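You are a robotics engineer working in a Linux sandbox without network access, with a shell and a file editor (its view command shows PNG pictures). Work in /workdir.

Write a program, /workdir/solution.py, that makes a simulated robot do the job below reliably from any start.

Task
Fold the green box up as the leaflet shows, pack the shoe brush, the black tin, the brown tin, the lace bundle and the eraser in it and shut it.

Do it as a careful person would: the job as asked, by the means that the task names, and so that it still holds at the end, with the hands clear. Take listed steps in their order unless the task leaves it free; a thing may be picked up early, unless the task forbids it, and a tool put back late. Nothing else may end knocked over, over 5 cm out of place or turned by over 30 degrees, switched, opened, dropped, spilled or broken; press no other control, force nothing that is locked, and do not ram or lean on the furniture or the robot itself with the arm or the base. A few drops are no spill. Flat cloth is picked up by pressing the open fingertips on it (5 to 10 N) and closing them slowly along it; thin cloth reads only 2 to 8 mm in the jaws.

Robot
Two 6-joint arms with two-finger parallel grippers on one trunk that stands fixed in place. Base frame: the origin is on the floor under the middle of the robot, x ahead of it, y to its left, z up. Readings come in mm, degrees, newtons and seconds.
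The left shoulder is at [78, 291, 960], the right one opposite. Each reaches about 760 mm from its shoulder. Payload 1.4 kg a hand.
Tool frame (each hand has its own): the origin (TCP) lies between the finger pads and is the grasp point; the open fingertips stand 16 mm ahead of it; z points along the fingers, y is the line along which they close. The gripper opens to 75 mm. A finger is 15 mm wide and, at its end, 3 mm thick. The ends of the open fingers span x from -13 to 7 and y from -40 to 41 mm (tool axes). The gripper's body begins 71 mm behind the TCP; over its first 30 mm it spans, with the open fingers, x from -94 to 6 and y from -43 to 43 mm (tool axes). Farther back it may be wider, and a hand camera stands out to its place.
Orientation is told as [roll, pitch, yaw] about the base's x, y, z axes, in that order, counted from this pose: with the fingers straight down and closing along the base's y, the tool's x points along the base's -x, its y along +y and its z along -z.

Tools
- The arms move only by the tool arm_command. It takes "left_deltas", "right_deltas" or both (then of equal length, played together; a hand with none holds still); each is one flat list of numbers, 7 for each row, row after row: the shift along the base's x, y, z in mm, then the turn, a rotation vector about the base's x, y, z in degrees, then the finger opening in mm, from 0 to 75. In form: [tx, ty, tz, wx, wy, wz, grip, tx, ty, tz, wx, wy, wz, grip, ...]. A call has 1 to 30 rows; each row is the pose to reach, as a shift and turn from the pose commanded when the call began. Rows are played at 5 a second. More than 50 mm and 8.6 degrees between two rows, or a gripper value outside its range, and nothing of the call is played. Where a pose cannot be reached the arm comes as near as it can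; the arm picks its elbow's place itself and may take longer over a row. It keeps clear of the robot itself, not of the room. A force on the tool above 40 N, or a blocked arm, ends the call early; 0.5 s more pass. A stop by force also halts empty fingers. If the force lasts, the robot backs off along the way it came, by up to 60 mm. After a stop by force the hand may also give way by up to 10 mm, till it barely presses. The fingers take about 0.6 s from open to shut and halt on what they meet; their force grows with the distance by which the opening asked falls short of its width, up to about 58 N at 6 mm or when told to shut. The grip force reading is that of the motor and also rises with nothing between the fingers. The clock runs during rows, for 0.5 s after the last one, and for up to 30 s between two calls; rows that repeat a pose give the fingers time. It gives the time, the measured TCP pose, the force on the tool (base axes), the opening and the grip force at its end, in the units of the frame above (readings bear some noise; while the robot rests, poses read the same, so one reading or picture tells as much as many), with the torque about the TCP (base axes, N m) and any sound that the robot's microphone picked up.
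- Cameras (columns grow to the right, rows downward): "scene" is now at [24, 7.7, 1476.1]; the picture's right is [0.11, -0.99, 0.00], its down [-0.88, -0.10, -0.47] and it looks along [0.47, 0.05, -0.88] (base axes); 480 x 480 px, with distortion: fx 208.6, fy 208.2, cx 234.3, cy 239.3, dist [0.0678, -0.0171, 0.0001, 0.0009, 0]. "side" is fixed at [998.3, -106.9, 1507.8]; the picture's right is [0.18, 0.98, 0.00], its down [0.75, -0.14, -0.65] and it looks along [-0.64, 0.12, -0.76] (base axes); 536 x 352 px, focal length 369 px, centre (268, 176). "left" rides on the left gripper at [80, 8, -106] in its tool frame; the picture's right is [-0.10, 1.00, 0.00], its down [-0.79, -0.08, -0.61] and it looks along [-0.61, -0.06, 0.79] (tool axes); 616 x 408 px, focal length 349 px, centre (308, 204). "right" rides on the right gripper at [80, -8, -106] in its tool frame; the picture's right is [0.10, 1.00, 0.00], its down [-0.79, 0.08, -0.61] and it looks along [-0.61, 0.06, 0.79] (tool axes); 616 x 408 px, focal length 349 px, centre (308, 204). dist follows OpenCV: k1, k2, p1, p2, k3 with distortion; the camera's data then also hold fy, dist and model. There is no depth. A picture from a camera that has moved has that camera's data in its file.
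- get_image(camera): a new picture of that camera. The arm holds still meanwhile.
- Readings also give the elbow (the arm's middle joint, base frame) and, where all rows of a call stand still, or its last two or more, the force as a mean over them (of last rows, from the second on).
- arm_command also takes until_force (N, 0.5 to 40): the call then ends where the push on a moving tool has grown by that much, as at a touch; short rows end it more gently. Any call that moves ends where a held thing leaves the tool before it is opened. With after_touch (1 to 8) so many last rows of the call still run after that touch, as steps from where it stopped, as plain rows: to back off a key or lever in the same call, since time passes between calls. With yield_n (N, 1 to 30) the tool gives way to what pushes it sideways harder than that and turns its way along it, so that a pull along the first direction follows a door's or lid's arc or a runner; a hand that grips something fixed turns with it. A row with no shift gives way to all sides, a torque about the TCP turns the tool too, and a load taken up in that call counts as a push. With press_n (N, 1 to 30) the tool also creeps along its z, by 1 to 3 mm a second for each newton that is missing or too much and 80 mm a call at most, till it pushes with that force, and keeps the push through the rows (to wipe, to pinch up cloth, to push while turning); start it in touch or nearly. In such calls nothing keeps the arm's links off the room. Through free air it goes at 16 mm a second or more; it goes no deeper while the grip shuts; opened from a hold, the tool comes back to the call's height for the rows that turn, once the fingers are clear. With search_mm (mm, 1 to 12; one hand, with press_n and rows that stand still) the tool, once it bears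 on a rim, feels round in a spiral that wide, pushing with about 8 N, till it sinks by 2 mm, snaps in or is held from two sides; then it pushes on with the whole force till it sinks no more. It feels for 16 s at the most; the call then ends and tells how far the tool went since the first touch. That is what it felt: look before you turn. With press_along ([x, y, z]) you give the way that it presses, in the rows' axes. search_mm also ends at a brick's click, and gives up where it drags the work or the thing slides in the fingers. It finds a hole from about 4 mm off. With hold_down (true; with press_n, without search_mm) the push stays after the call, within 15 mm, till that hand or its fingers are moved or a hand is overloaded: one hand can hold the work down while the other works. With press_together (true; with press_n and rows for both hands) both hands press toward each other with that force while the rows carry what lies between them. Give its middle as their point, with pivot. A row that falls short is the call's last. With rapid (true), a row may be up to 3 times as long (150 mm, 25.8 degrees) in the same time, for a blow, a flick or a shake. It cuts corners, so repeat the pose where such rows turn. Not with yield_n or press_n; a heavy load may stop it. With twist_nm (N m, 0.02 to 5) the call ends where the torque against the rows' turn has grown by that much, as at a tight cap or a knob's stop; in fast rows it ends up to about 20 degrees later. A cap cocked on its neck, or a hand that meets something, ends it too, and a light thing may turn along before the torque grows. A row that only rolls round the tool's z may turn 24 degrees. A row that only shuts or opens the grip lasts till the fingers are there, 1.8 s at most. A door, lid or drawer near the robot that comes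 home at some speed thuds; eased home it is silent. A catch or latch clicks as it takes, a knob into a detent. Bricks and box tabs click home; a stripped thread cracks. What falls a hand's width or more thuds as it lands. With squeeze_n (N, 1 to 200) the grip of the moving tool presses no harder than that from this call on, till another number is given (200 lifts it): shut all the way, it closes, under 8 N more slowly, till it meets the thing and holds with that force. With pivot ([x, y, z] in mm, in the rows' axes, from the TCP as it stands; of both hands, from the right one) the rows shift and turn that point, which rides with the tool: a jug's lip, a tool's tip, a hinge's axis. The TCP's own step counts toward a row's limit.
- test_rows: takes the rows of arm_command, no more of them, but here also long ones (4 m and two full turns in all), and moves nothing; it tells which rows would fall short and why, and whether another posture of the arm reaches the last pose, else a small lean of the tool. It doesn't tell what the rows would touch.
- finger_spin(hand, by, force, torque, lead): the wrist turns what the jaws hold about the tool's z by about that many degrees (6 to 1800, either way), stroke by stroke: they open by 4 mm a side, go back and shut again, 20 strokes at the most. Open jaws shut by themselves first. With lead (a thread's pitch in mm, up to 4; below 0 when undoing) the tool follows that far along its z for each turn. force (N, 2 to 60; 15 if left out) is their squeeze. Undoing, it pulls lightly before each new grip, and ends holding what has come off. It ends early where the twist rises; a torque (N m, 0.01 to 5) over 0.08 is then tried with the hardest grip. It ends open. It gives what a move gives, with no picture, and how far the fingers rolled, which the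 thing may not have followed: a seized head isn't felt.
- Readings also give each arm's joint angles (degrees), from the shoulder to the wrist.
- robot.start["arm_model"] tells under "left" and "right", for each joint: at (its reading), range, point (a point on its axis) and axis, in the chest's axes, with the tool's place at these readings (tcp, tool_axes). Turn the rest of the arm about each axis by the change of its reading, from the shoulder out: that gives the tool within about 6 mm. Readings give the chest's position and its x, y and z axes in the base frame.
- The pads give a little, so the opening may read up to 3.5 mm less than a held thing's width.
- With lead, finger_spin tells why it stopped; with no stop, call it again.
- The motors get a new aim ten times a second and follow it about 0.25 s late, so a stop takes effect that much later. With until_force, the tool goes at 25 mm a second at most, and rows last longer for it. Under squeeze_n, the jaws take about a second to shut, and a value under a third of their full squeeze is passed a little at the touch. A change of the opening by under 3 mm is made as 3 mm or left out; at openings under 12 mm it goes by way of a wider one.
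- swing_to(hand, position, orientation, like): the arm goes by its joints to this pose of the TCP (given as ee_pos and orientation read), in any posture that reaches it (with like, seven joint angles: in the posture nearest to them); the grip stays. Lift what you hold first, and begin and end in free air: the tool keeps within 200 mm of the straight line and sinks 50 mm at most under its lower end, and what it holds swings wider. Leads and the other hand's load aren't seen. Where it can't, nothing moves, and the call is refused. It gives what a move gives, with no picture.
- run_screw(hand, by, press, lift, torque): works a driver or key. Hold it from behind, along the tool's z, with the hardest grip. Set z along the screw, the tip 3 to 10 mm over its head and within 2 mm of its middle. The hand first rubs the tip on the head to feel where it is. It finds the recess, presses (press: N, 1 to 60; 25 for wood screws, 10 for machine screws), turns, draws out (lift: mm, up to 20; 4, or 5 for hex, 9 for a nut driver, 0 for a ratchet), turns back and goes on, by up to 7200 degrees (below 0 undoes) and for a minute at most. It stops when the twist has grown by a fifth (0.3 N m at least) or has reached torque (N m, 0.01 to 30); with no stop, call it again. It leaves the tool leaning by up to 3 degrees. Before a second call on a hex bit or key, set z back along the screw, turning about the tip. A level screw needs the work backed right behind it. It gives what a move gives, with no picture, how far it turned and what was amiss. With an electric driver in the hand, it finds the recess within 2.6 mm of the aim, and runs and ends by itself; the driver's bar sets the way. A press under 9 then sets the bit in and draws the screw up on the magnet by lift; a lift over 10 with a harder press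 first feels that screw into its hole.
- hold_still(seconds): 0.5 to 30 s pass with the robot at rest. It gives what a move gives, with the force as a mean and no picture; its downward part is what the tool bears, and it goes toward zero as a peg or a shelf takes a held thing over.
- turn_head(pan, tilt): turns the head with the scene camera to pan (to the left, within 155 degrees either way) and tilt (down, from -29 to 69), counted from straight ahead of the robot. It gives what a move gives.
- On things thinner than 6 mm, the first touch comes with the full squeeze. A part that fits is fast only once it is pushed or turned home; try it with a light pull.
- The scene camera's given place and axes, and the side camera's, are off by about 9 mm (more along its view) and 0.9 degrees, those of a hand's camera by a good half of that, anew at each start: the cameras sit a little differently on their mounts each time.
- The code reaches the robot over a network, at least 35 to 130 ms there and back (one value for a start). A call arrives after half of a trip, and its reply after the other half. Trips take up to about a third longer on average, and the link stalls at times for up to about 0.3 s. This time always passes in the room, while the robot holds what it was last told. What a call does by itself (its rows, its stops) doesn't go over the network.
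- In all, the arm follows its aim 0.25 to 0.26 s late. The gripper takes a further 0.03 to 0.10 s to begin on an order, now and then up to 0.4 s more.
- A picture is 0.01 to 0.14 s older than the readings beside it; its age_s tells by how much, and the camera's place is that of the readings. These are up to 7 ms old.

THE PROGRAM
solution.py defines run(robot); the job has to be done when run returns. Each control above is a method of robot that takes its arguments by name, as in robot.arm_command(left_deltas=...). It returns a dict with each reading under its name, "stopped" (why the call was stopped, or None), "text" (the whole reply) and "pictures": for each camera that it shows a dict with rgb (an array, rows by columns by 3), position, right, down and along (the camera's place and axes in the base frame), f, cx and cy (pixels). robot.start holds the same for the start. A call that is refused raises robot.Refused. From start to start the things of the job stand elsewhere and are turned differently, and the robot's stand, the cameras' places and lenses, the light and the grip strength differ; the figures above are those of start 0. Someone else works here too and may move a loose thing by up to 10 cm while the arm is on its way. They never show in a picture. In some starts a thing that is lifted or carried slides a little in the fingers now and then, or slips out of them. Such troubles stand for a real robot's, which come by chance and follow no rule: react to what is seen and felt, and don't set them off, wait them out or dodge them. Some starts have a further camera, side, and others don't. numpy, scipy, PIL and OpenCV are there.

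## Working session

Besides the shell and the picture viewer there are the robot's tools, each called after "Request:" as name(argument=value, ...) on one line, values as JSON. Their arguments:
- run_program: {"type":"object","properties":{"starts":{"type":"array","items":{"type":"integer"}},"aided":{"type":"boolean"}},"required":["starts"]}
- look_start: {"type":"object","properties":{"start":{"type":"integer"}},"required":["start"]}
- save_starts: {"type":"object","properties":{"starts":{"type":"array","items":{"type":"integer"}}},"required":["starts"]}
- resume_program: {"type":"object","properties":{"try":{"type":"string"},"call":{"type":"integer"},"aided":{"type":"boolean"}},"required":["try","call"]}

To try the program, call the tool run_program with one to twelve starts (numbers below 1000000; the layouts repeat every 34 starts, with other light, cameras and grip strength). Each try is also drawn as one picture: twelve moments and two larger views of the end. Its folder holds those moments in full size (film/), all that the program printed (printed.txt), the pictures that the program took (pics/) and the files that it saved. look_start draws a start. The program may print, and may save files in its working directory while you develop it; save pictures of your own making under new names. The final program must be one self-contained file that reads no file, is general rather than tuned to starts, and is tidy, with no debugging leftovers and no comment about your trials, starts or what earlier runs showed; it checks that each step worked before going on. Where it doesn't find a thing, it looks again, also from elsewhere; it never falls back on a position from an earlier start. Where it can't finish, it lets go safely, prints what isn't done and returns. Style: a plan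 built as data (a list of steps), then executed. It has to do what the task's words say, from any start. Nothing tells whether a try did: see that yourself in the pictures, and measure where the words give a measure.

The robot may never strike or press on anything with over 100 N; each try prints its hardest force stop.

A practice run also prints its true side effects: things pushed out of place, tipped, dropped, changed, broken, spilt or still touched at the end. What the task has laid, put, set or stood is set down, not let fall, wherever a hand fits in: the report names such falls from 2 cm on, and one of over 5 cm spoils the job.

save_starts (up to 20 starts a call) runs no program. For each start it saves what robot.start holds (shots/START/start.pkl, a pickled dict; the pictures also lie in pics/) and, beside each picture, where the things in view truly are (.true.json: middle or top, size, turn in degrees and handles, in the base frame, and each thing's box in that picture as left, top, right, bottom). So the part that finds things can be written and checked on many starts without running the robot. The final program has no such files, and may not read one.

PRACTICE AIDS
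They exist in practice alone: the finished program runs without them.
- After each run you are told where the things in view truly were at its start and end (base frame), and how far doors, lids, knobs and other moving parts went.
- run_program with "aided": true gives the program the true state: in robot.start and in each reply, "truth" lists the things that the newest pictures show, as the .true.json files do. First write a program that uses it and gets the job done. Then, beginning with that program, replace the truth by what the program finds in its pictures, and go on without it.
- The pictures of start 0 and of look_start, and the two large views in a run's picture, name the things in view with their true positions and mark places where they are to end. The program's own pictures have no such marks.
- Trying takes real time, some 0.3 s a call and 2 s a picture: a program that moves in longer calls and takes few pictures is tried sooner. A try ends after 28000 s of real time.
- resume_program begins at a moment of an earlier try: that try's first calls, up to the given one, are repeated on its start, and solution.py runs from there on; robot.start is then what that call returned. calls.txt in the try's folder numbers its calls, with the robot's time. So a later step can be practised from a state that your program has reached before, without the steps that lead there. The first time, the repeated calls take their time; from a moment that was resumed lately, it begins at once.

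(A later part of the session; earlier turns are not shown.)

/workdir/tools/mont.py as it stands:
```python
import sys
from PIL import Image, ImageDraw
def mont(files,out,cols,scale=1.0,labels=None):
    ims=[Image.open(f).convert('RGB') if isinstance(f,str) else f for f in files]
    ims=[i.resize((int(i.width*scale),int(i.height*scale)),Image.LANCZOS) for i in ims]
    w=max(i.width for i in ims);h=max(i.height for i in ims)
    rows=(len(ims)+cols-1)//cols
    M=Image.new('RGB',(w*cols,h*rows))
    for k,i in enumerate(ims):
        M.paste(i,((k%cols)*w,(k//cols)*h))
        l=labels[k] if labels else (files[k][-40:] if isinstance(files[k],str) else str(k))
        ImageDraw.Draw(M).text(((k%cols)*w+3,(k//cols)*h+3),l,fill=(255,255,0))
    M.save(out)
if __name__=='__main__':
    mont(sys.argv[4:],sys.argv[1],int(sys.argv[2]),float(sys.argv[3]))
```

View /workdir/v/a.png

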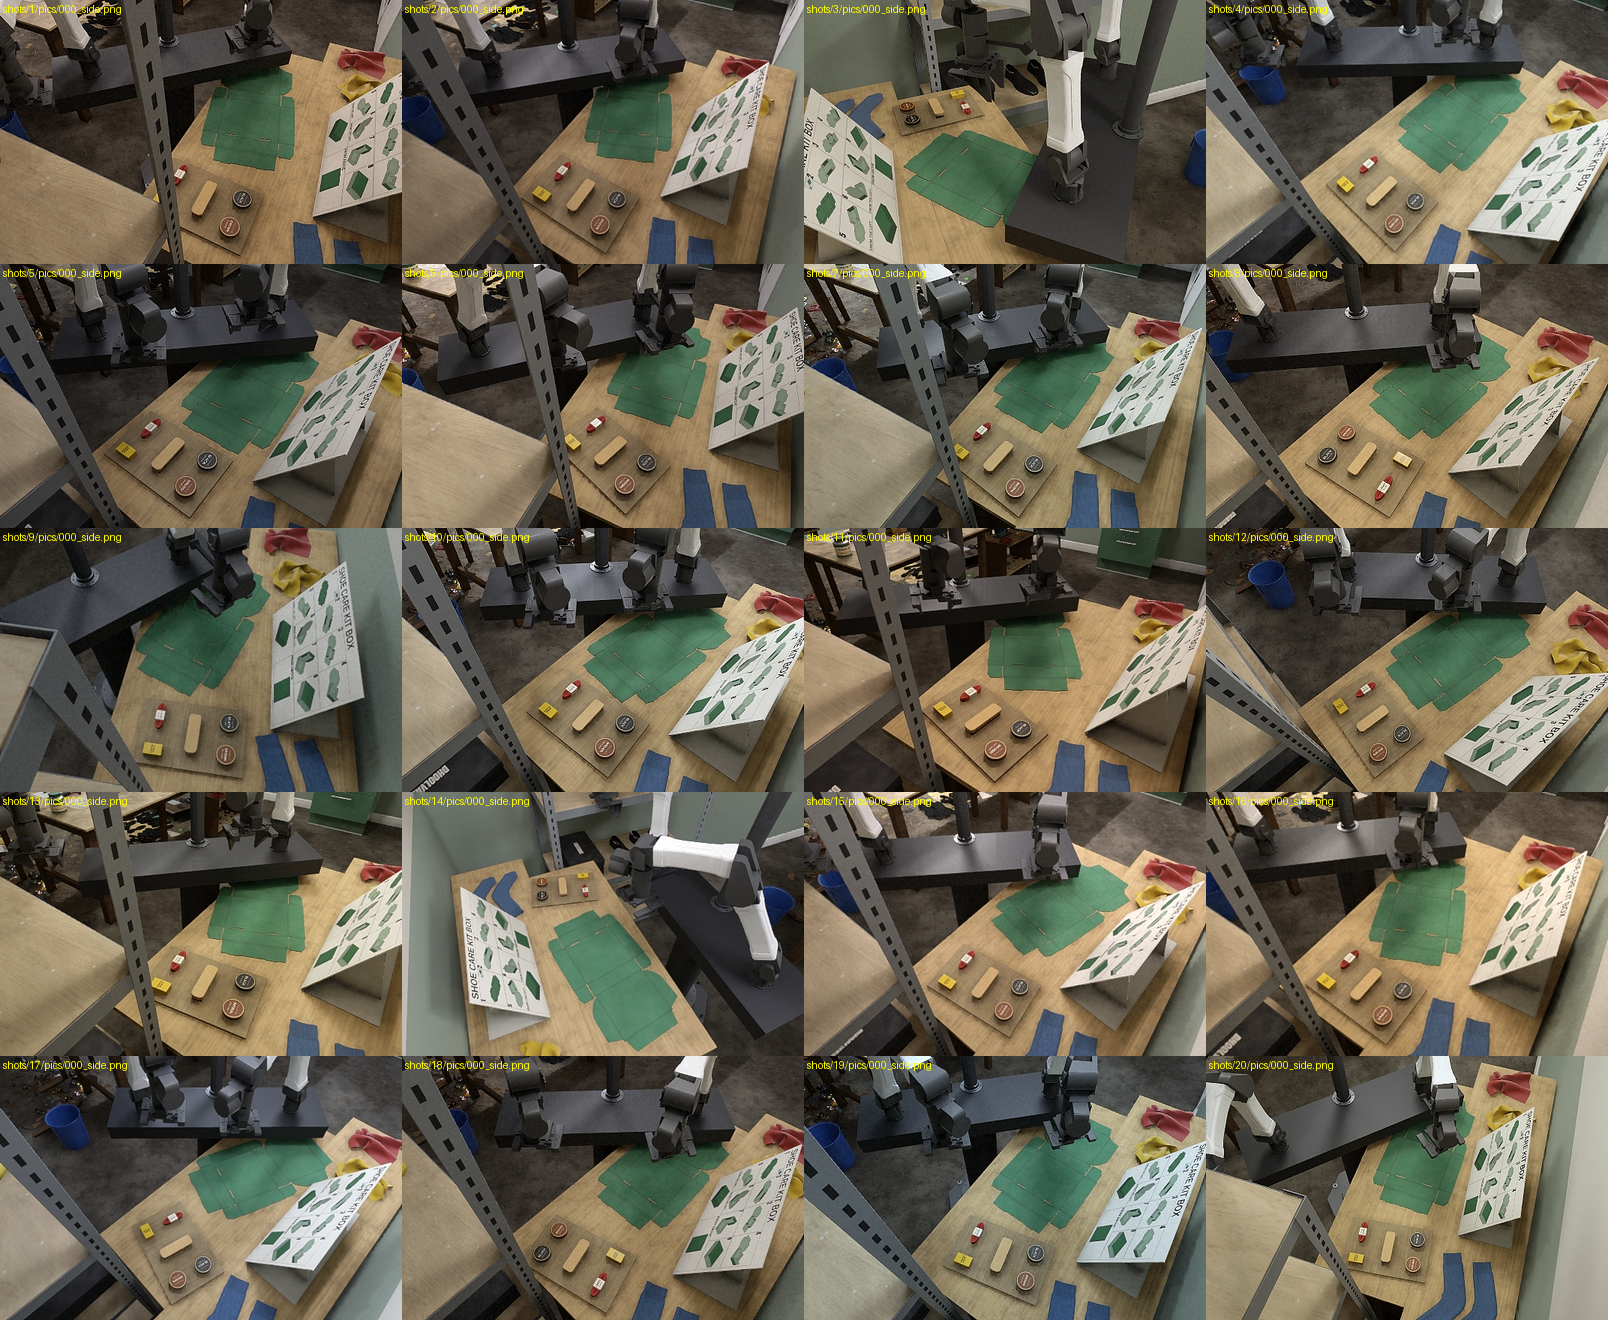

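View /workdir/v/b.png

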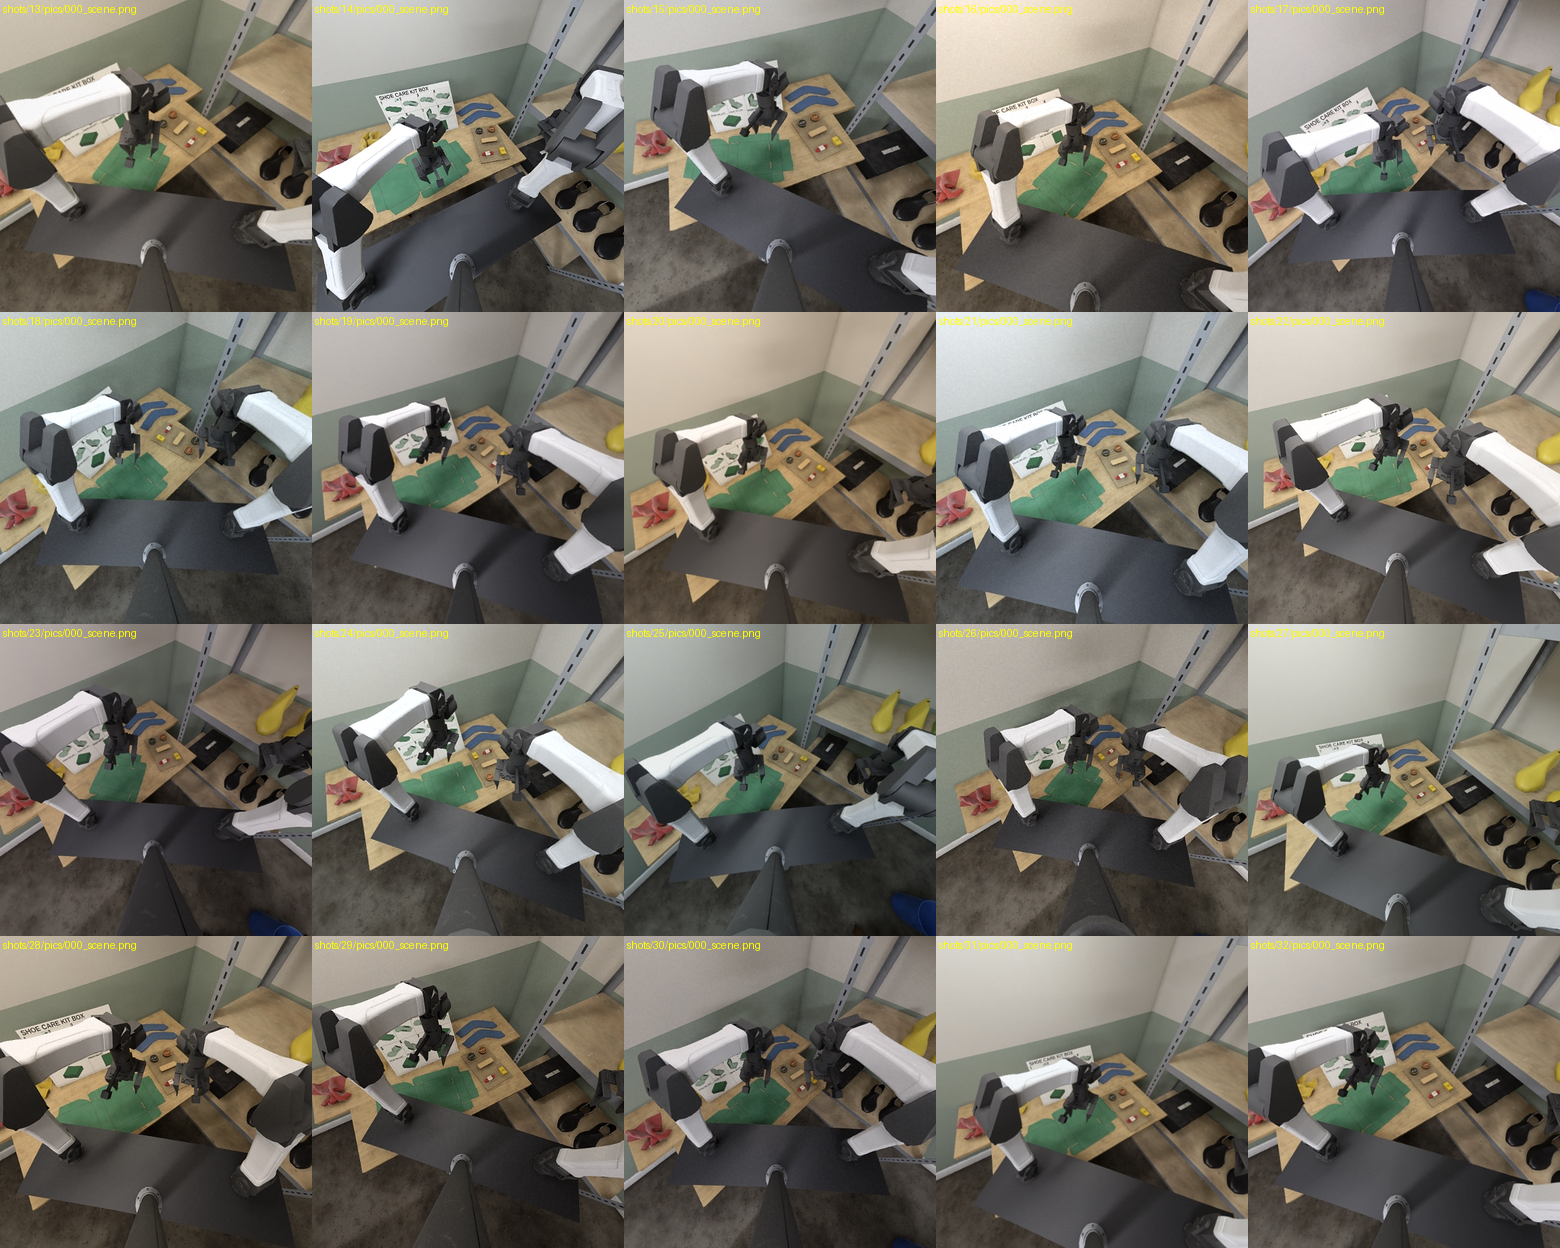

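```bash
cd /workdir; cat > tools/geo.py <<'E'
import numpy as np, cv2
def ray(c,u,v):
    x=(u-c['cx'])/c['f']; y=(v-c['cy'])/c.get('fy',c['f'])
    if 'dist' in c:
        K=np.array([[c['f'],0,c['cx']],[0,c['fy'],c['cy']],[0,0,1.]])
        x,y=cv2.undistortPoints(np.array([[[u,v]]],float),K,np.array(c['dist'],float)).ravel()
    return np.array(c['along'])+x*np.array(c['right'])+y*np.array(c['down'])
def onz(c,u,v,z):
    r=ray(c,u,v);p=np.array(c['position']);return p+r*(z-p[2])/r[2]
E
python3 - <<'E'
import sys;sys.path.insert(0,'tools')
from geo import *
import json
c=json.load(open('shots/0/pics/000_side.json'))
for n,u,v,z in [('lb',905,708,740),('lb2',1070,418,740),('stand',1118,835,740),('tl',1208,657,950),('tabl corner',465,608,740),('tabl',770,288,740),('tab2',1140,202,740),('tab3',1270,878,740),('lid1',990,248,741),('lid2',1070,285,741),('lid3',1093,335,741),('lid4',1030,382,741)]:
    print(n,onz(c,u/2.5,v/2.5,z).round())
E
```

```text
lb [696. 158. 740.]
lb2 [404. 457. 740.]
stand [829. 289. 740.]
tl [781. 295. 950.]
tabl corner [ 525. -218.  740.]
tabl [127. 182. 740.]
tab2 [ 42. 739. 740.]
tab3 [880. 390. 740.]
lid1 [102. 490. 741.]
lid2 [192. 560. 741.]
lid3 [284. 545. 741.]
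lid4 [344. 436. 741.]
```

```bash
cd /workdir; cat > solution.py <<'E'
import numpy as np, time
from scipy.spatial.transform import Rotation as Rot
R0=np.diag([-1.,1,-1])
def ori(o): return Rot.from_euler('xyz',o,degrees=True).as_matrix()@R0
def run(robot):
    s=robot.start
    print([a for a in dir(robot) if not a.startswith('_')])
    cmd={h:[np.array(s[h+'_ee_pos']),ori(s[h+'_orientation'])] for h in('left','right')}
    def go(h,p,o,g=75):
        p=np.array(p,float);R=ori(o);p0,Rc=cmd[h]
        w=Rot.from_matrix(R@Rc.T).as_rotvec(degrees=True);d=p-p0
        n=int(max(2,np.linalg.norm(d)/30+1,np.linalg.norm(w)/7+1))
        rows=[]
        for i in range(1,n+1): rows+=[*(d*i/n),*(w*i/n),g]
        r=robot.arm_command(**{h+'_deltas':[float(x) for x in rows]})
        cmd[h]=[p,R]
        print('GO',h,p,o);print(r['text'],list(r['pictures']),[k for k in r])
        return r
    go('left',[450,260,960],[0,-35,45])
    r=robot.get_image(camera='left');print(r['text'],list(r))
    go('left',[450,370,960],[0,-45,45])
    robot.get_image(camera='left')
    go('left',[560,260,960],[0,-45,45])
    robot.get_image(camera='left')
    go('left',[540,240,900],[0,-45,45])
    robot.get_image(camera='left')
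    go('left',[440,350,900],[0,-45,45])
    robot.get_image(camera='left')
    go('left',[330,300,960],[0,10,37])
    robot.get_image(camera='left')
    go('left',[280,380,960],[0,20,37])
    robot.get_image(camera='left')
    go('left',[380,180,960],[0,20,0])
    r=robot.get_image(camera='left')
    print(robot.test_rows(left_deltas=[0,0,-200,0,0,0,75,400,0,-200,0,0,0,75])['text'])
    print(robot.turn_head(pan=25,tilt=65)['text'])
    robot.get_image(camera='scene')
E
```

```text
(no output)
```

Request:
run_program(starts=[0], aided=true)

```text
start 0: the program ran to its end; ended at 16 s after 19 calls; force stops 0; side effects: none; picture: runs/003_start0/film.png
truly, at the start (base frame, mm): green box middle [334.0, 229.0, 741.0], turned 37.0 degrees; shoe brush middle [620.0, -55.0, 760.0], turned -33.0 degrees; green box inside top [333.0, 230.0, 743.0], turned 37.0 degrees; black tin middle [635.0, 49.0, 759.0], turned -33.0 degrees; brown tin middle [710.0, -1.0, 759.0], turned -33.0 degrees; lace bundle middle [532.0, -117.0, 758.0], turned -33.0 degrees; eraser middle [614.0, -171.0, 759.0], turned -33.0 degrees; green box left side middle [232.0, 151.0, 741.0], turned to 0.0 degrees (shut 90.0, open 0.0); green box left front ear middle [304.0, 58.0, 741.0], turned to -0.0 degrees (shut 90.0, open 0.0); green box front wall middle [406.0, 135.0, 741.0], turned to -0.0 degrees (shut 90.0, open 0.0); green box wall top middle [424.0, 111.0, 741.0], turned to -0.0 degrees (shut 90.0, open 0.0); green box inner wall middle [442.0, 88.0, 741.0], turned to -0.0 degrees (shut 90.0, open 0.0); green box left back ear middle [161.0, 244.0, 741.0], turned to 0.0 degrees (shut 90.0, open 0.0); green box back wall middle [262.0, 323.0, 741.0],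 turned to -0.0 degrees (shut 90.0, open 0.0); green box right side middle [436.0, 307.0, 741.0], turned to 0.0 degrees (shut 90.0, open 0.0); green box right front ear middle [507.0, 213.0, 741.0], turned to -0.0 degrees (shut 90.0, open 0.0)
truly, at the end (base frame, mm): green box middle [334.0, 229.0, 741.0], turned 37.0 degrees; shoe brush middle [620.0, -55.0, 760.0], turned -33.0 degrees; green box inside top [333.0, 230.0, 743.0], turned 37.0 degrees; black tin middle [635.0, 49.0, 759.0], turned -33.0 degrees; brown tin middle [710.0, -1.0, 759.0], turned -33.0 degrees; lace bundle middle [532.0, -117.0, 758.0], turned -33.0 degrees; eraser middle [614.0, -171.0, 759.0], turned -33.0 degrees; green box back wall middle [262.0, 323.0, 741.0], turned to -0.0 degrees (shut 90.0, open 0.0); green box right back ear middle [364.0, 400.0, 741.0], turned to 0.0 degrees (shut 90.0, open 0.0); green box right side middle [436.0, 307.0, 741.0], turned to 0.0 degrees (shut 90.0, open 0.0); green box lid middle [193.0, 412.0, 741.0], turned to 0.0 degrees (shut 90.0, open 0.0); green box right lid wing middle [285.0, 487.0, 741.0], turned to 0.0 degrees (shut 90.0, open 0.0); green box left back ear middle [161.0, 244.0, 741.0], turned to 0.0 degrees (shut 90.0, open 0.0); green box left side middle [232.0, 151.0, 741.0], turned to 0.0 degrees (shut 90.0, open 0.0); green box left lid wing middle [98.0, 344.0, 741.0], turned to 0.0 degrees (shut 90.0, open 0.0); green box front wall middle [406.0, 135.0, 741.0], turned to -0.0 degrees (shut 90.0, open 0.0)
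truly, parts that move: green box left side turns from 90 (shut) to 0 (open) degrees: 0 at the start, 0 to 0 on the way, 0 at the end; green box left front ear turns from 90 (shut) to 0 (open) degrees: -0 at the start, -0 to -0 on the way, -0 at the end; green box front wall turns from 90 (shut) to 0 (open) degrees: -0 at the start, -0 to -0 on the way, -0 at the end; green box wall top turns from 90 (shut) to 0 (open) degrees: -0 at the start, -0 to -0 on the way, -0 at the end; green box inner wall turns from 90 (shut) to 0 (open) degrees: -0 at the start, -0 to -0 on the way, -0 at the end; green box left back ear turns from 90 (shut) to 0 (open) degrees: 0 at the start, 0 to 0 on the way, 0 at the end; green box back wall turns from 90 (shut) to 0 (open) degrees: -0 at the start, -0 to -0 on the way, -0 at the end; green box right side turns from 90 (shut) to 0 (open) degrees: 0 at the start, 0 to 0 on the way, 0 at the end
p_force', 'right_joint angles', 'right_elbow', "left joints allow a turn about the tool's z of", 'chest position', 'chest axes', 'head pan, tilt', 'truth', 'pictures']
GO left [380. 180. 960.] [0, 20, 0]
time_s: 14.2
left_ee_pos: [308.5, 321.4, 960.3]
left_orientation: [-0.1, 19.7, 26.0]
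left_force: [-2.1, -0.3, -0.4]
left_ft_torque: [0.01, -0.02, -0.02]
left_grip_width: 75.0
left_grip_force: 0.1
left_joint angles: [-10.8, 21.4, 0.0, 90.1, 87.6, 84.9, 14.3]
left_elbow: [174.1, 322.2, 1206.1]
left hand out of reach, approached as far as the arm can: row 3 (row 3: joint 4 at its end (1 is at the shoulder); short by 17.0 mm and 3.0 degrees)
right_ee_pos: [277.7, -442.1, 1008.7]
right_orientation: [-0.7, -0.4, 0.0]
right_force: [-1.0, 0.2, -0.8]
right_ft_torque: [0.0, -0.01, 0.01]
right_grip_width: 75.0
right_grip_force: 0.1
right_joint angles: [-28.3, 5.2, 0.0, 92.6, 81.5, 90.4, -28.2]
right_elbow: [99.1, -321.1, 1222.9]
left joints allow a turn about the tool's z of: [90.0, -80.0]
chest position: [-0.2, 0.1, 960.1]
chest axes: [[1.0, 0.0, 0.0], [0.0, 1.0, 0.0], [0.0, 0.0, 1.0]]
head pan, tilt: [6.2, 61.9] [] ['stopped', 'text', 'time_s', 'left_ee_pos', 'left_orientation', 'left_force', 'left_ft_torque', 'left_grip_width', 'left_grip_force', 'left_joint angles', 'left_elbow', 'left hand out of reach, approached as far as the arm can', 'right_ee_pos', 'right_orientation', 'right_force', 'right_ft_torque', 'right_grip_width', 'right_grip_force', 'right_joint angles', 'right_elbow', "left joints allow a turn about the tool's z of", 'chest position', 'chest axes', 'head pan, tilt', 'truth', 'pictures']
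left hand would fall short: row 2 (row 2: joint 4 at its end (1 is at the shoulder); short by 232.0 mm and 0.0 degrees; no clear posture reaches the last pose from here)
time_s: 15.8
left_ee_pos: [308.6, 321.3, 960.3]
left_orientation: [-0.1, 19.7, 26.0]
left_force: [-0.1, -0.4, -0.2]
left_ft_torque: [0.0, 0.04, -0.03]
left_grip_width: 75.0
left_grip_force: 0.1
left_joint angles: [-10.8, 21.4, 0.0, 90.1, 87.6, 84.9, 14.3]
left_elbow: [174.1, 322.2, 1206.1]
right_ee_pos: [277.7, -442.0, 1008.7]
right_orientation: [-0.7, -0.4, 0.0]
right_force: [-0.9, 0.0, -0.2]
right_ft_torque: [-0.01, -0.03, 0.01]
right_grip_width: 75.0
right_grip_force: 0.1
right_joint angles: [-28.3, 5.2, 0.0, 92.6, 81.5, 90.4, -28.2]
right_elbow: [99.1, -321.1, 1222.9]
chest position: [-0.2, 0.1, 960.1]
chest axes: [[1.0, 0.0, 0.0], [0.0, 1.0, 0.0], [0.0, 0.0, 1.0]]
head pan, tilt: [24.9, 65.0]
```

```bash
cd /workdir; ls runs runs/003_start0 runs/003_start0/*/; cat runs/003_start0/calls.txt | cut -c1-200; grep -E "^GO|left_ee|left_ori|left_joint|reach|^\[" runs/003_start0/printed.txt | cut -c1-250; python3 tools/mont.py v/a.png 3 0.9 runs/003_start0/pics/*left.png
```

```text
runs:
003_start0

runs/003_start0:
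calls.txt
film
film.png
pics
printed.txt
solution.py

runs/003_start0/film/:
00_0s.png
01_0s.png
02_6s.png
03_6s.png
04_6s.png
05_11s.png
06_11s.png
07_16s.png
08_16s.png
09_16s.png
10_16s.png
11_16s.png

runs/003_start0/pics/:
000_left.json
000_left.png
000_right.json
000_right.png
000_scene.json
000_scene.png
000_side.json
000_side.png
002_left.json
002_left.png
004_left.json
004_left.png
007_left.json
007_left.png
009_left.json
009_left.png
011_left.json
011_left.png
014_left.json
014_left.png
016_left.json
016_left.png
018_left.json
018_left.png
021_scene.json
021_scene.png
1 2.4 s arm_command
2 2.5 s get_image
3 4.0 s arm_command
4 4.1 s get_image
5 6.0 s arm_command
6 6.0 s get_image
7 7.3 s arm_command
8 7.4 s get_image
9 9.0 s arm_command
10 9.1 s get_image
11 11.3 s arm_command
12 11.5 s get_image
13 12.9 s arm_command
14 13.0 s get_image
15 14.2 s arm_command
16 14.3 s get_image
17 14.5 s test_rows
18 15.8 s turn_head
19 15.9 s get_image
['Refused', 'start']
GO left [450. 260. 960.] [0, -35, 45]
left_ee_pos: [450.4, 258.3, 962.6]
left_orientation: [-0.2, -35.0, 44.6]
left_joint angles: [13.4, 13.2, 0.0, 95.9, 50.3, 118.9, 52.5]
head pan, tilt: [6.2, 61.9] [] ['stopped', 'text', 'time_s', 'left_ee_pos', 'left_orientation', 'left_force', 'left_ft_torque', 'left_grip_width', 'left_grip_force', 'left_joint angles', 'left_elbow', 'right_ee_pos', 'right_orientation', 'right_force
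GO left [450. 370. 960.] [0, -45, 45]
left_ee_pos: [452.9, 370.5, 961.4]
left_orientation: [0.3, -44.9, 45.0]
left_joint angles: [-1.5, 5.0, 0.0, 110.8, 28.6, 119.3, 34.0]
head pan, tilt: [6.2, 61.9] [] ['stopped', 'text', 'time_s', 'left_ee_pos', 'left_orientation', 'left_force', 'left_ft_torque', 'left_grip_width', 'left_grip_force', 'left_joint angles', 'left_elbow', 'right_ee_pos', 'right_orientation', 'right_force
GO left [560. 260. 960.] [0, -45, 45]
left_ee_pos: [559.1, 261.9, 960.8]
left_orientation: [0.0, -44.8, 45.0]
left_joint angles: [12.7, 32.6, 0.0, 72.8, 46.6, 126.6, 48.3]
head pan, tilt: [6.2, 61.9] [] ['stopped', 'text', 'time_s', 'left_ee_pos', 'left_orientation', 'left_force', 'left_ft_torque', 'left_grip_width', 'left_grip_force', 'left_joint angles', 'left_elbow', 'right_ee_pos', 'right_orientation', 'right_force
GO left [540. 240. 900.] [0, -45, 45]
left_ee_pos: [541.1, 240.2, 900.6]
left_orientation: [-0.4, -44.9, 45.3]
left_joint angles: [16.0, 32.3, 0.0, 87.0, 34.8, 128.0, 52.0]
head pan, tilt: [6.2, 61.9] [] ['stopped', 'text', 'time_s', 'left_ee_pos', 'left_orientation', 'left_force', 'left_ft_torque', 'left_grip_width', 'left_grip_force', 'left_joint angles', 'left_elbow', 'right_ee_pos', 'right_orientation', 'right_force
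GO left [440. 350. 900.] [0, -45, 45]
left_ee_pos: [439.6, 349.8, 899.6]
left_orientation: [0.2, -44.9, 45.2]
left_joint angles: [2.1, 7.0, 0.0, 123.2, 15.9, 121.4, 37.6]
head pan, tilt: [6.2, 61.9] [] ['stopped', 'text', 'time_s', 'left_ee_pos', 'left_orientation', 'left_force', 'left_ft_torque', 'left_grip_width', 'left_grip_force', 'left_joint angles', 'left_elbow', 'right_ee_pos', 'right_orientation', 'right_force
GO left [330. 300. 960.] [0, 10, 37]
left_ee_pos: [328.6, 299.2, 959.9]
left_orientation: [0.1, 9.9, 37.0]
left_joint angles: [-7.3, 15.1, 0.0, 94.4, 79.1, 85.2, 29.3]
head pan, tilt: [6.2, 61.9] [] ['stopped', 'text', 'time_s', 'left_ee_pos', 'left_orientation', 'left_force', 'left_ft_torque', 'left_grip_width', 'left_grip_force', 'left_joint angles', 'left_elbow', 'right_ee_pos', 'right_orientation', 'right_force
GO left [280. 380. 960.] [0, 20, 37]
left_ee_pos: [279.8, 378.0, 960.2]
left_orientation: [0.0, 20.1, 36.9]
left_joint angles: [-24.7, 18.6, 0.0, 94.1, 86.9, 85.8, 11.5]
head pan, tilt: [6.2, 61.9] [] ['stopped', 'text', 'time_s', 'left_ee_pos', 'left_orientation', 'left_force', 'left_ft_torque', 'left_grip_width', 'left_grip_force', 'left_joint angles', 'left_elbow', 'right_ee_pos', 'right_orientation', 'right_force
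GO left [380. 180. 960.] [0, 20, 0]
left_ee_pos: [308.5, 321.4, 960.3]
left_orientation: [-0.1, 19.7, 26.0]
left_joint angles: [-10.8, 21.4, 0.0, 90.1, 87.6, 84.9, 14.3]
left hand out of reach, approached as far as the arm can: row 3 (row 3: joint 4 at its end (1 is at the shoulder); short by 17.0 mm and 3.0 degrees)
head pan, tilt: [6.2, 61.9] [] ['stopped', 'text', 'time_s', 'left_ee_pos', 'left_orientation', 'left_force', 'left_ft_torque', 'left_grip_width', 'left_grip_force', 'left_joint angles', 'left_elbow', 'left hand out of reach, approached as far as the
left hand would fall short: row 2 (row 2: joint 4 at its end (1 is at the shoulder); short by 232.0 mm and 0.0 degrees; no clear posture reaches the last pose from here)
left_ee_pos: [308.6, 321.3, 960.3]
left_orientation: [-0.1, 19.7, 26.0]
left_joint angles: [-10.8, 21.4, 0.0, 90.1, 87.6, 84.9, 14.3]
```

View /workdir/v/a.png

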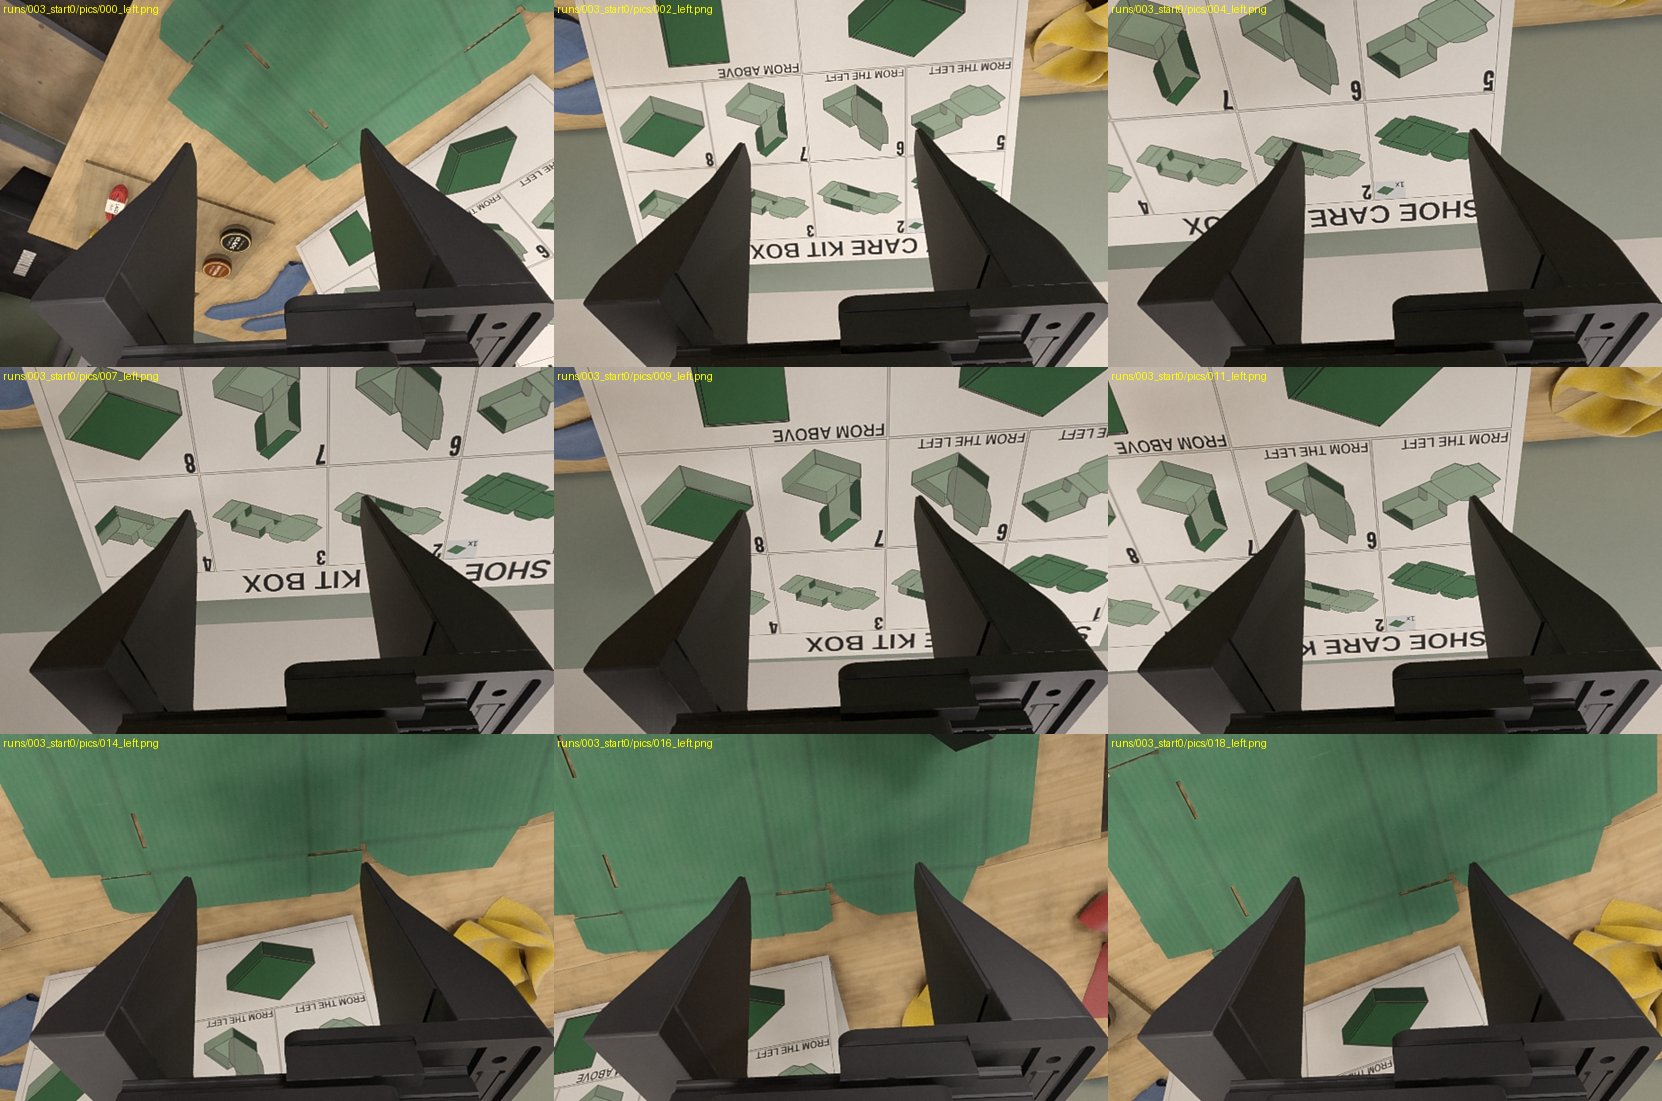

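```bash
cd /workdir; python3 - <<'E'
from PIL import Image
import sys;sys.path.insert(0,'tools')
from mont import mont
P='runs/003_start0/pics/%03d_left.png'
def c(n,x,y,w=150,h=120): return Image.open(P%n).crop((x-w//2,y-h//2,x+w//2,y+h//2)).rotate(180).resize((w*3-50,h*3-40),Image.BICUBIC)
mont([c(4,350,150),c(2,340,220),c(7,290,170),c(7,160,175),c(4,360,55),c(4,200,55),c(9,275,140),c(7,135,55)],'v/a.png',4,1,[str(i) for i in range(1,9)])
E
```

```text
(no output)
```

View /workdir/v/a.png

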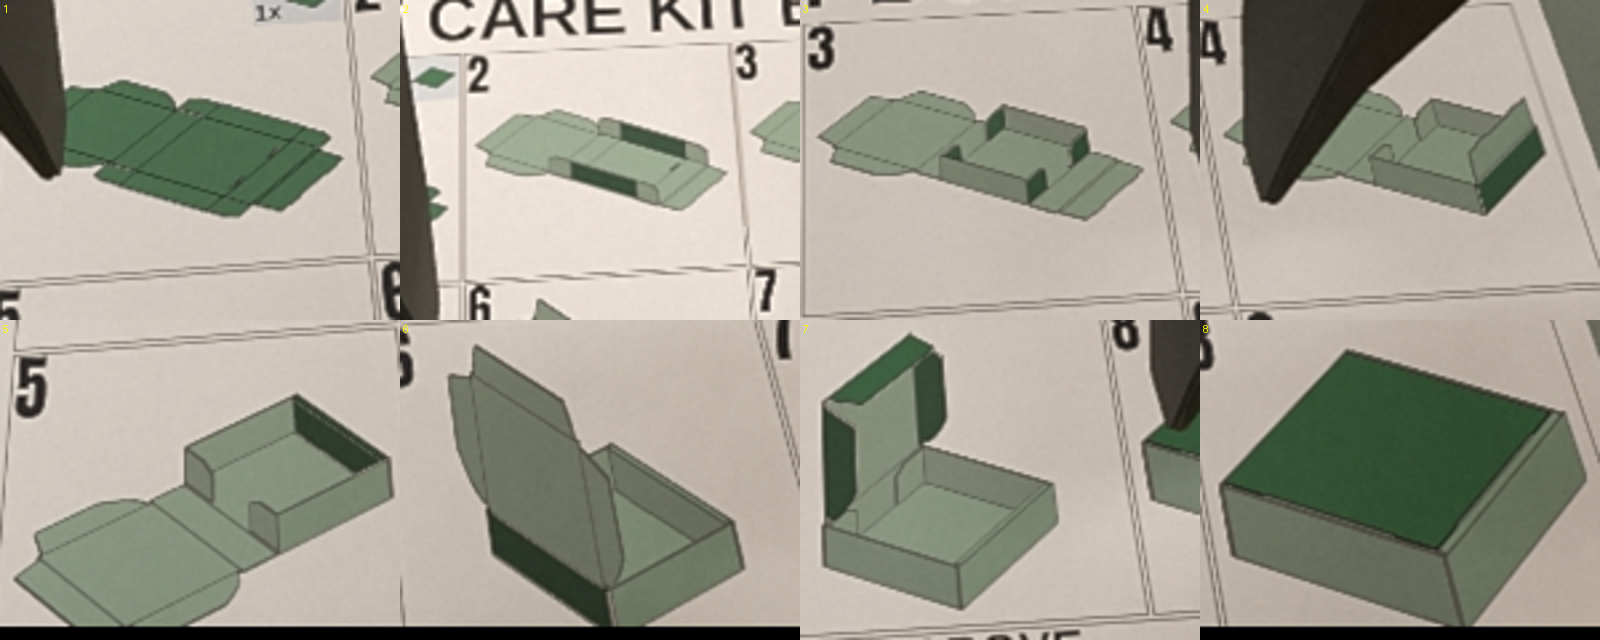

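```bash
cd /workdir; python3 - <<'E'
import json,pickle,numpy as np,collections
acc=collections.defaultdict(list)
for s in range(34):
    T={}
    for c in ['scene','side','left','right']:
        for t in json.load(open(f'shots/{s}/pics/000_{c}.true.json'))['things']: T[t['name']]=t
    b=T['green box'];a=np.radians(b['yaw'])
    # refine yaw by the wall pivots
    if 'green box inner wall' in T:
        d=np.array(T['green box inner wall']['handles'][0])-b['centre']
    R=np.array([[np.cos(a),np.sin(a),0],[-np.sin(a),np.cos(a),0],[0,0,1]])
    for n,t in T.items():
        if n.startswith('green'):
            for k in('centre','pivot','top'):
                if k in t: acc[n,k].append(R@(np.array(t[k])-b['centre']))
            if 'handles' in t: acc[n,'handle'].append(R@(np.array(t['handles'][0])-b['centre']))
            if 'axis' in t: acc[n,'axis'].append(R@np.array(t['axis']))
    if s in(0,8,14):
        for n in T:
            if not n.startswith('green'): print(s,n,T[n]['centre'],T[n]['size'],T[n]['yaw'],T[n]['foot_top_z'])
for k in sorted(acc): print(k,len(acc[k]),np.mean(acc[k],0).round(1))
for s in range(0,34,3):
    d=pickle.load(open(f'shots/{s}/start.pkl','rb'))
    print(s,{c:(p['f'],p['cx'],p['cy'],p['rgb'].shape[:2]) for c,p in d['pictures'].items()})
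E
```

```text
0 shoe brush [620.0, -55.0, 760.0] [110.0, 34.0, 23.0] -33.0 [749.0, 772.0]
0 black tin [635.0, 49.0, 759.0] [55.0, 55.0, 20.0] -33.0 [749.0, 769.0]
0 brown tin [710.0, -1.0, 759.0] [55.0, 55.0, 20.0] -33.0 [749.0, 769.0]
0 lace bundle [532.0, -117.0, 758.0] [74.0, 24.0, 17.0] -33.0 [749.0, 766.0]
0 eraser [614.0, -171.0, 759.0] [30.0, 50.0, 20.0] -33.0 [749.0, 769.0]
8 shoe brush [519.0, -1.0, 760.0] [110.0, 34.0, 23.0] 142.0 [749.0, 772.0]
8 black tin [496.0, -103.0, 759.0] [55.0, 55.0, 20.0] 142.0 [749.0, 769.0]
8 brown tin [425.0, -48.0, 759.0] [55.0, 55.0, 20.0] 142.0 [749.0, 769.0]
8 lace bundle [612.0, 54.0, 758.0] [74.0, 24.0, 17.0] 142.0 [749.0, 766.0]
8 eraser [534.0, 114.0, 759.0] [30.0, 50.0, 20.0] 142.0 [749.0, 769.0]
8 yellow left-foot shoe last [430.0, -627.0, 1074.0] [285.0, 89.0, 86.0] 141.0 [1031.0, 1117.0]
8 yellow right-foot shoe last [522.0, -536.0, 1074.0] [285.0, 89.0, 86.0] 144.0 [1031.0, 1117.0]
14 shoe brush [464.0, -441.0, 760.0] [110.0, 34.0, 23.0] -104.0 [749.0, 772.0]
14 black tin [567.0, -421.0, 759.0] [55.0, 55.0, 20.0] -104.0 [749.0, 769.0]
14 brown tin [545.0, -508.0, 759.0] [55.0, 55.0, 20.0] -104.0 [749.0, 769.0]
14 lace bundle [377.0, -377.0, 758.0] [74.0, 24.0, 17.0] -104.0 [749.0, 766.0]
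14 eraser [353.0, -472.0, 759.0] [30.0, 50.0, 20.0] -104.0 [749.0, 769.0]
14 yellow right-foot shoe last [90.0, -798.0, 1074.0] [285.0, 89.0, 86.0] 99.0 [1031.0, 1117.0]
('green box', 'centre') 34 [0. 0. 0.]
('green box back wall', 'axis') 34 [1. 0. 0.]
('green box back wall', 'centre') 34 [-1.000e-01  1.182e+02  0.000e+00]
('green box back wall', 'pivot') 34 [-0.2 91.5  0. ]
('green box front wall', 'axis') 34 [-1. -0.  0.]
('green box front wall', 'centre') 34 [ 1.000e-01 -1.183e+02  0.000e+00]
('green box front wall', 'pivot') 34 [ -0.  -91.6   0. ]
('green box inner wall', 'axis') 25 [-1. -0.  0.]
('green box inner wall', 'centre') 25 [   0.2 -177.4    0. ]
('green box inner wall', 'handle') 25 [   0.2 -195.6    0. ]
('green box inner wall', 'pivot') 25 [ 1.000e-01 -1.514e+02  0.000e+00]
('green box inside', 'top') 34 [0.  1.8 2. ]
('green box left back ear', 'axis') 23 [1. 0. 0.]
('green box left back ear', 'centre') 23 [-128.2  117.4    0. ]
('green box left back ear', 'handle') 23 [-117.7  140.1    0. ]
('green box left back ear', 'pivot') 23 [-129.   88.    0.]
('green box left front ear', 'axis') 30 [-1. -0.  0.]
('green box left front ear', 'centre') 30 [-127.9 -117.8    0. ]
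('green box left front ear', 'handle') 30 [-117.3 -140.3    0. ]
('green box left front ear', 'pivot') 30 [-128.7  -88.4    0. ]
('green box left lid wing', 'axis') 6 [-0.  1.  0.]
('green box left lid wing', 'centre') 6 [-118.   234.5    0. ]
('green box left lid wing', 'handle') 6 [-134.4  246.7    0. ]
('green box left lid wing', 'pivot') 6 [-97.2 230.9   0. ]
('green box left side', 'axis') 32 [-0.  1.  0.]
('green box left side', 'centre') 32 [-128.1   -0.2    0. ]
('green box left side', 'pivot') 32 [-101.5   -0.2    0. ]
('green box lid', 'axis') 8 [1. 0. 0.]
('green box lid', 'centre') 8 [ -0.  231.2   0. ]
('green box lid', 'pivot') 8 [-1.000e-01  1.445e+02  0.000e+00]
('green box right back ear', 'axis') 14 [ 1. -0.  0.]
('green box right back ear', 'centre') 14 [128.1 117.5   0. ]
('green box right back ear', 'handle') 14 [123.8 140.2   0. ]
('green box right back ear', 'pivot') 14 [128.8  88.3   0. ]
('green box right front ear', 'axis') 21 [-1. -0.  0.]
('green box right front ear', 'centre') 21 [ 128.2 -117.2    0. ]
('green box right front ear', 'handle') 21 [ 124. -140.    0.]
('green box right front ear', 'pivot') 21 [129.  -87.9   0. ]
('green box right side', 'axis') 32 [ 0. -1.  0.]
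('green box right side', 'centre') 32 [1.281e+02 1.000e-01 0.000e+00]
('green box right side', 'pivot') 32 [101.5   0.2   0. ]
('green box wall top', 'axis') 31 [-1. -0.  0.]
('green box wall top', 'centre') 31 [   0.2 -148.1    0. ]
('green box wall top', 'pivot') 31 [   0.2 -144.6    0. ]
0 {'scene': (208.6, 234.3, 239.3, (480, 480)), 'right': (348.9, 308.0, 204.0, (408, 616)), 'left': (348.9, 308.0, 204.0, (408, 616)), 'side': (368.6, 268.0, 176.0, (352, 536))}
3 {'scene': (199.9, 234.3, 239.3, (480, 480)), 'right': (348.9, 308.0, 204.0, (408, 616)), 'left': (348.9, 308.0, 204.0, (408, 616)), 'side': (448.4, 268.0, 176.0, (352, 536))}
6 {'scene': (222.5, 234.3, 239.3, (480, 480)), 'right': (348.9, 308.0, 204.0, (408, 616)), 'left': (348.9, 308.0, 204.0, (408, 616)), 'side': (375.1, 268.0, 176.0, (352, 536))}
9 {'scene': (193.0, 234.3, 239.3, (480, 480)), 'right': (348.9, 308.0, 204.0, (408, 616)), 'left': (348.9, 308.0, 204.0, (408, 616)), 'side': (448.2, 268.0, 176.0, (352, 536))}
12 {'scene': (196.9, 234.3, 239.3, (480, 480)), 'right': (348.9, 308.0, 204.0, (408, 616)), 'left': (348.9, 308.0, 204.0, (408, 616)), 'side': (379.2, 268.0, 176.0, (352, 536))}
15 {'scene': (225.2, 234.3, 239.3, (480, 480)), 'right': (348.9, 308.0, 204.0, (408, 616)), 'left': (348.9, 308.0, 204.0, (408, 616)), 'side': (395.1, 268.0, 176.0, (352, 536))}
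18 {'scene': (214.1, 234.3, 239.3, (480, 480)), 'right': (348.9, 308.0, 204.0, (408, 616)), 'left': (348.9, 308.0, 204.0, (408, 616)), 'side': (403.1, 268.0, 176.0, (352, 536))}
21 {'scene': (218.6, 234.3, 239.3, (480, 480)), 'right': (348.9, 308.0, 204.0, (408, 616)), 'left': (348.9, 308.0, 204.0, (408, 616)), 'side': (368.5, 268.0, 176.0, (352, 536))}
24 {'scene': (195.7, 234.3, 239.3, (480, 480)), 'right': (348.9, 308.0, 204.0, (408, 616)), 'left': (348.9, 308.0, 204.0, (408, 616)), 'side': (394.8, 268.0, 176.0, (352, 536))}
27 {'scene': (190.8, 234.3, 239.3, (480, 480)), 'right': (348.9, 308.0, 204.0, (408, 616)), 'left': (348.9, 308.0, 204.0, (408, 616)), 'side': (430.2, 268.0, 176.0, (352, 536))}
30 {'scene': (185.7, 234.3, 239.3, (480, 480)), 'right': (348.9, 308.0, 204.0, (408, 616)), 'left': (348.9, 308.0, 204.0, (408, 616)), 'side': (382.4, 268.0, 176.0, (352, 536))}
33 {'scene': (233.6, 234.3, 239.3, (480, 480)), 'right': (348.9, 308.0, 204.0, (408, 616)), 'left': (348.9, 308.0, 204.0, (408, 616)), 'side': (386.9, 268.0, 176.0, (352, 536))}
```

```bash
cd /workdir; cat > solution.py <<'E'
import numpy as np, time, os, sys
from scipy.spatial.transform import Rotation as Rot
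R0=np.diag([-1.,1,-1])
def ori(o): return Rot.from_euler('xyz',o,degrees=True).as_matrix()@R0
def run(robot):
    s=robot.start
    print(os.getcwd(),os.listdir('.'),__file__,os.path.exists('/workdir/tools/geo.py'),os.cpu_count())
    open('hello.txt','w').write('x')
    cmd={h:[np.array(s[h+'_ee_pos']),ori(s[h+'_orientation'])] for h in('left','right')}
    def go(h,p,o,g=75):
        p=np.array(p,float);R=ori(o);p0,Rc=cmd[h]
        w=Rot.from_matrix(R@Rc.T).as_rotvec(degrees=True);d=p-p0
        n=int(max(4,np.linalg.norm(d)/30+1,np.linalg.norm(w)/7+1))
        rows=[]
        for i in range(1,n+1): rows+=[*(d*i/n),*(w*i/n),g]
        r=robot.arm_command(**{h+'_deltas':[float(x) for x in rows]})
        cmd[h]=[p,R]
        print('GO',h,p,o,r['stopped'],r[h+'_ee_pos'],r[h+'_orientation'],r[h+'_joint angles'],[l for l in r['text'].split('\n') if 'reach' in l])
        return r
    go('left',[330,110,880],[0,0,0])
    go('right',[300,-200,960],[0,-20,45])
    go('right',[320,-40,930],[0,-55,90])
    robot.get_image(camera='right')
    go('left',[330,110,880],[0,0,0],0)
    robot.get_image(camera='right')
    robot.get_image(camera='left')
    go('left',[330,110,880],[0,0,-90],0)
    robot.get_image(camera='right')
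    go('left',[330,110,880],[0,0,-90],75)
    robot.get_image(camera='right')
    go('left',[330,110,880],[0,0,0],75)
    go('left',[330,110,880],[0,0,75],75)
    robot.get_image(camera='right')
    go('left',[330,110,880],[0,0,75],0)
    robot.get_image(camera='right')
    go('left',[330,110,880],[0,0,0],30)
    go('left',[330,110,880],[-45,0,0],30)
    robot.get_image(camera='right')
    robot.get_image(camera='left')
E
```

```text
(no output)
```

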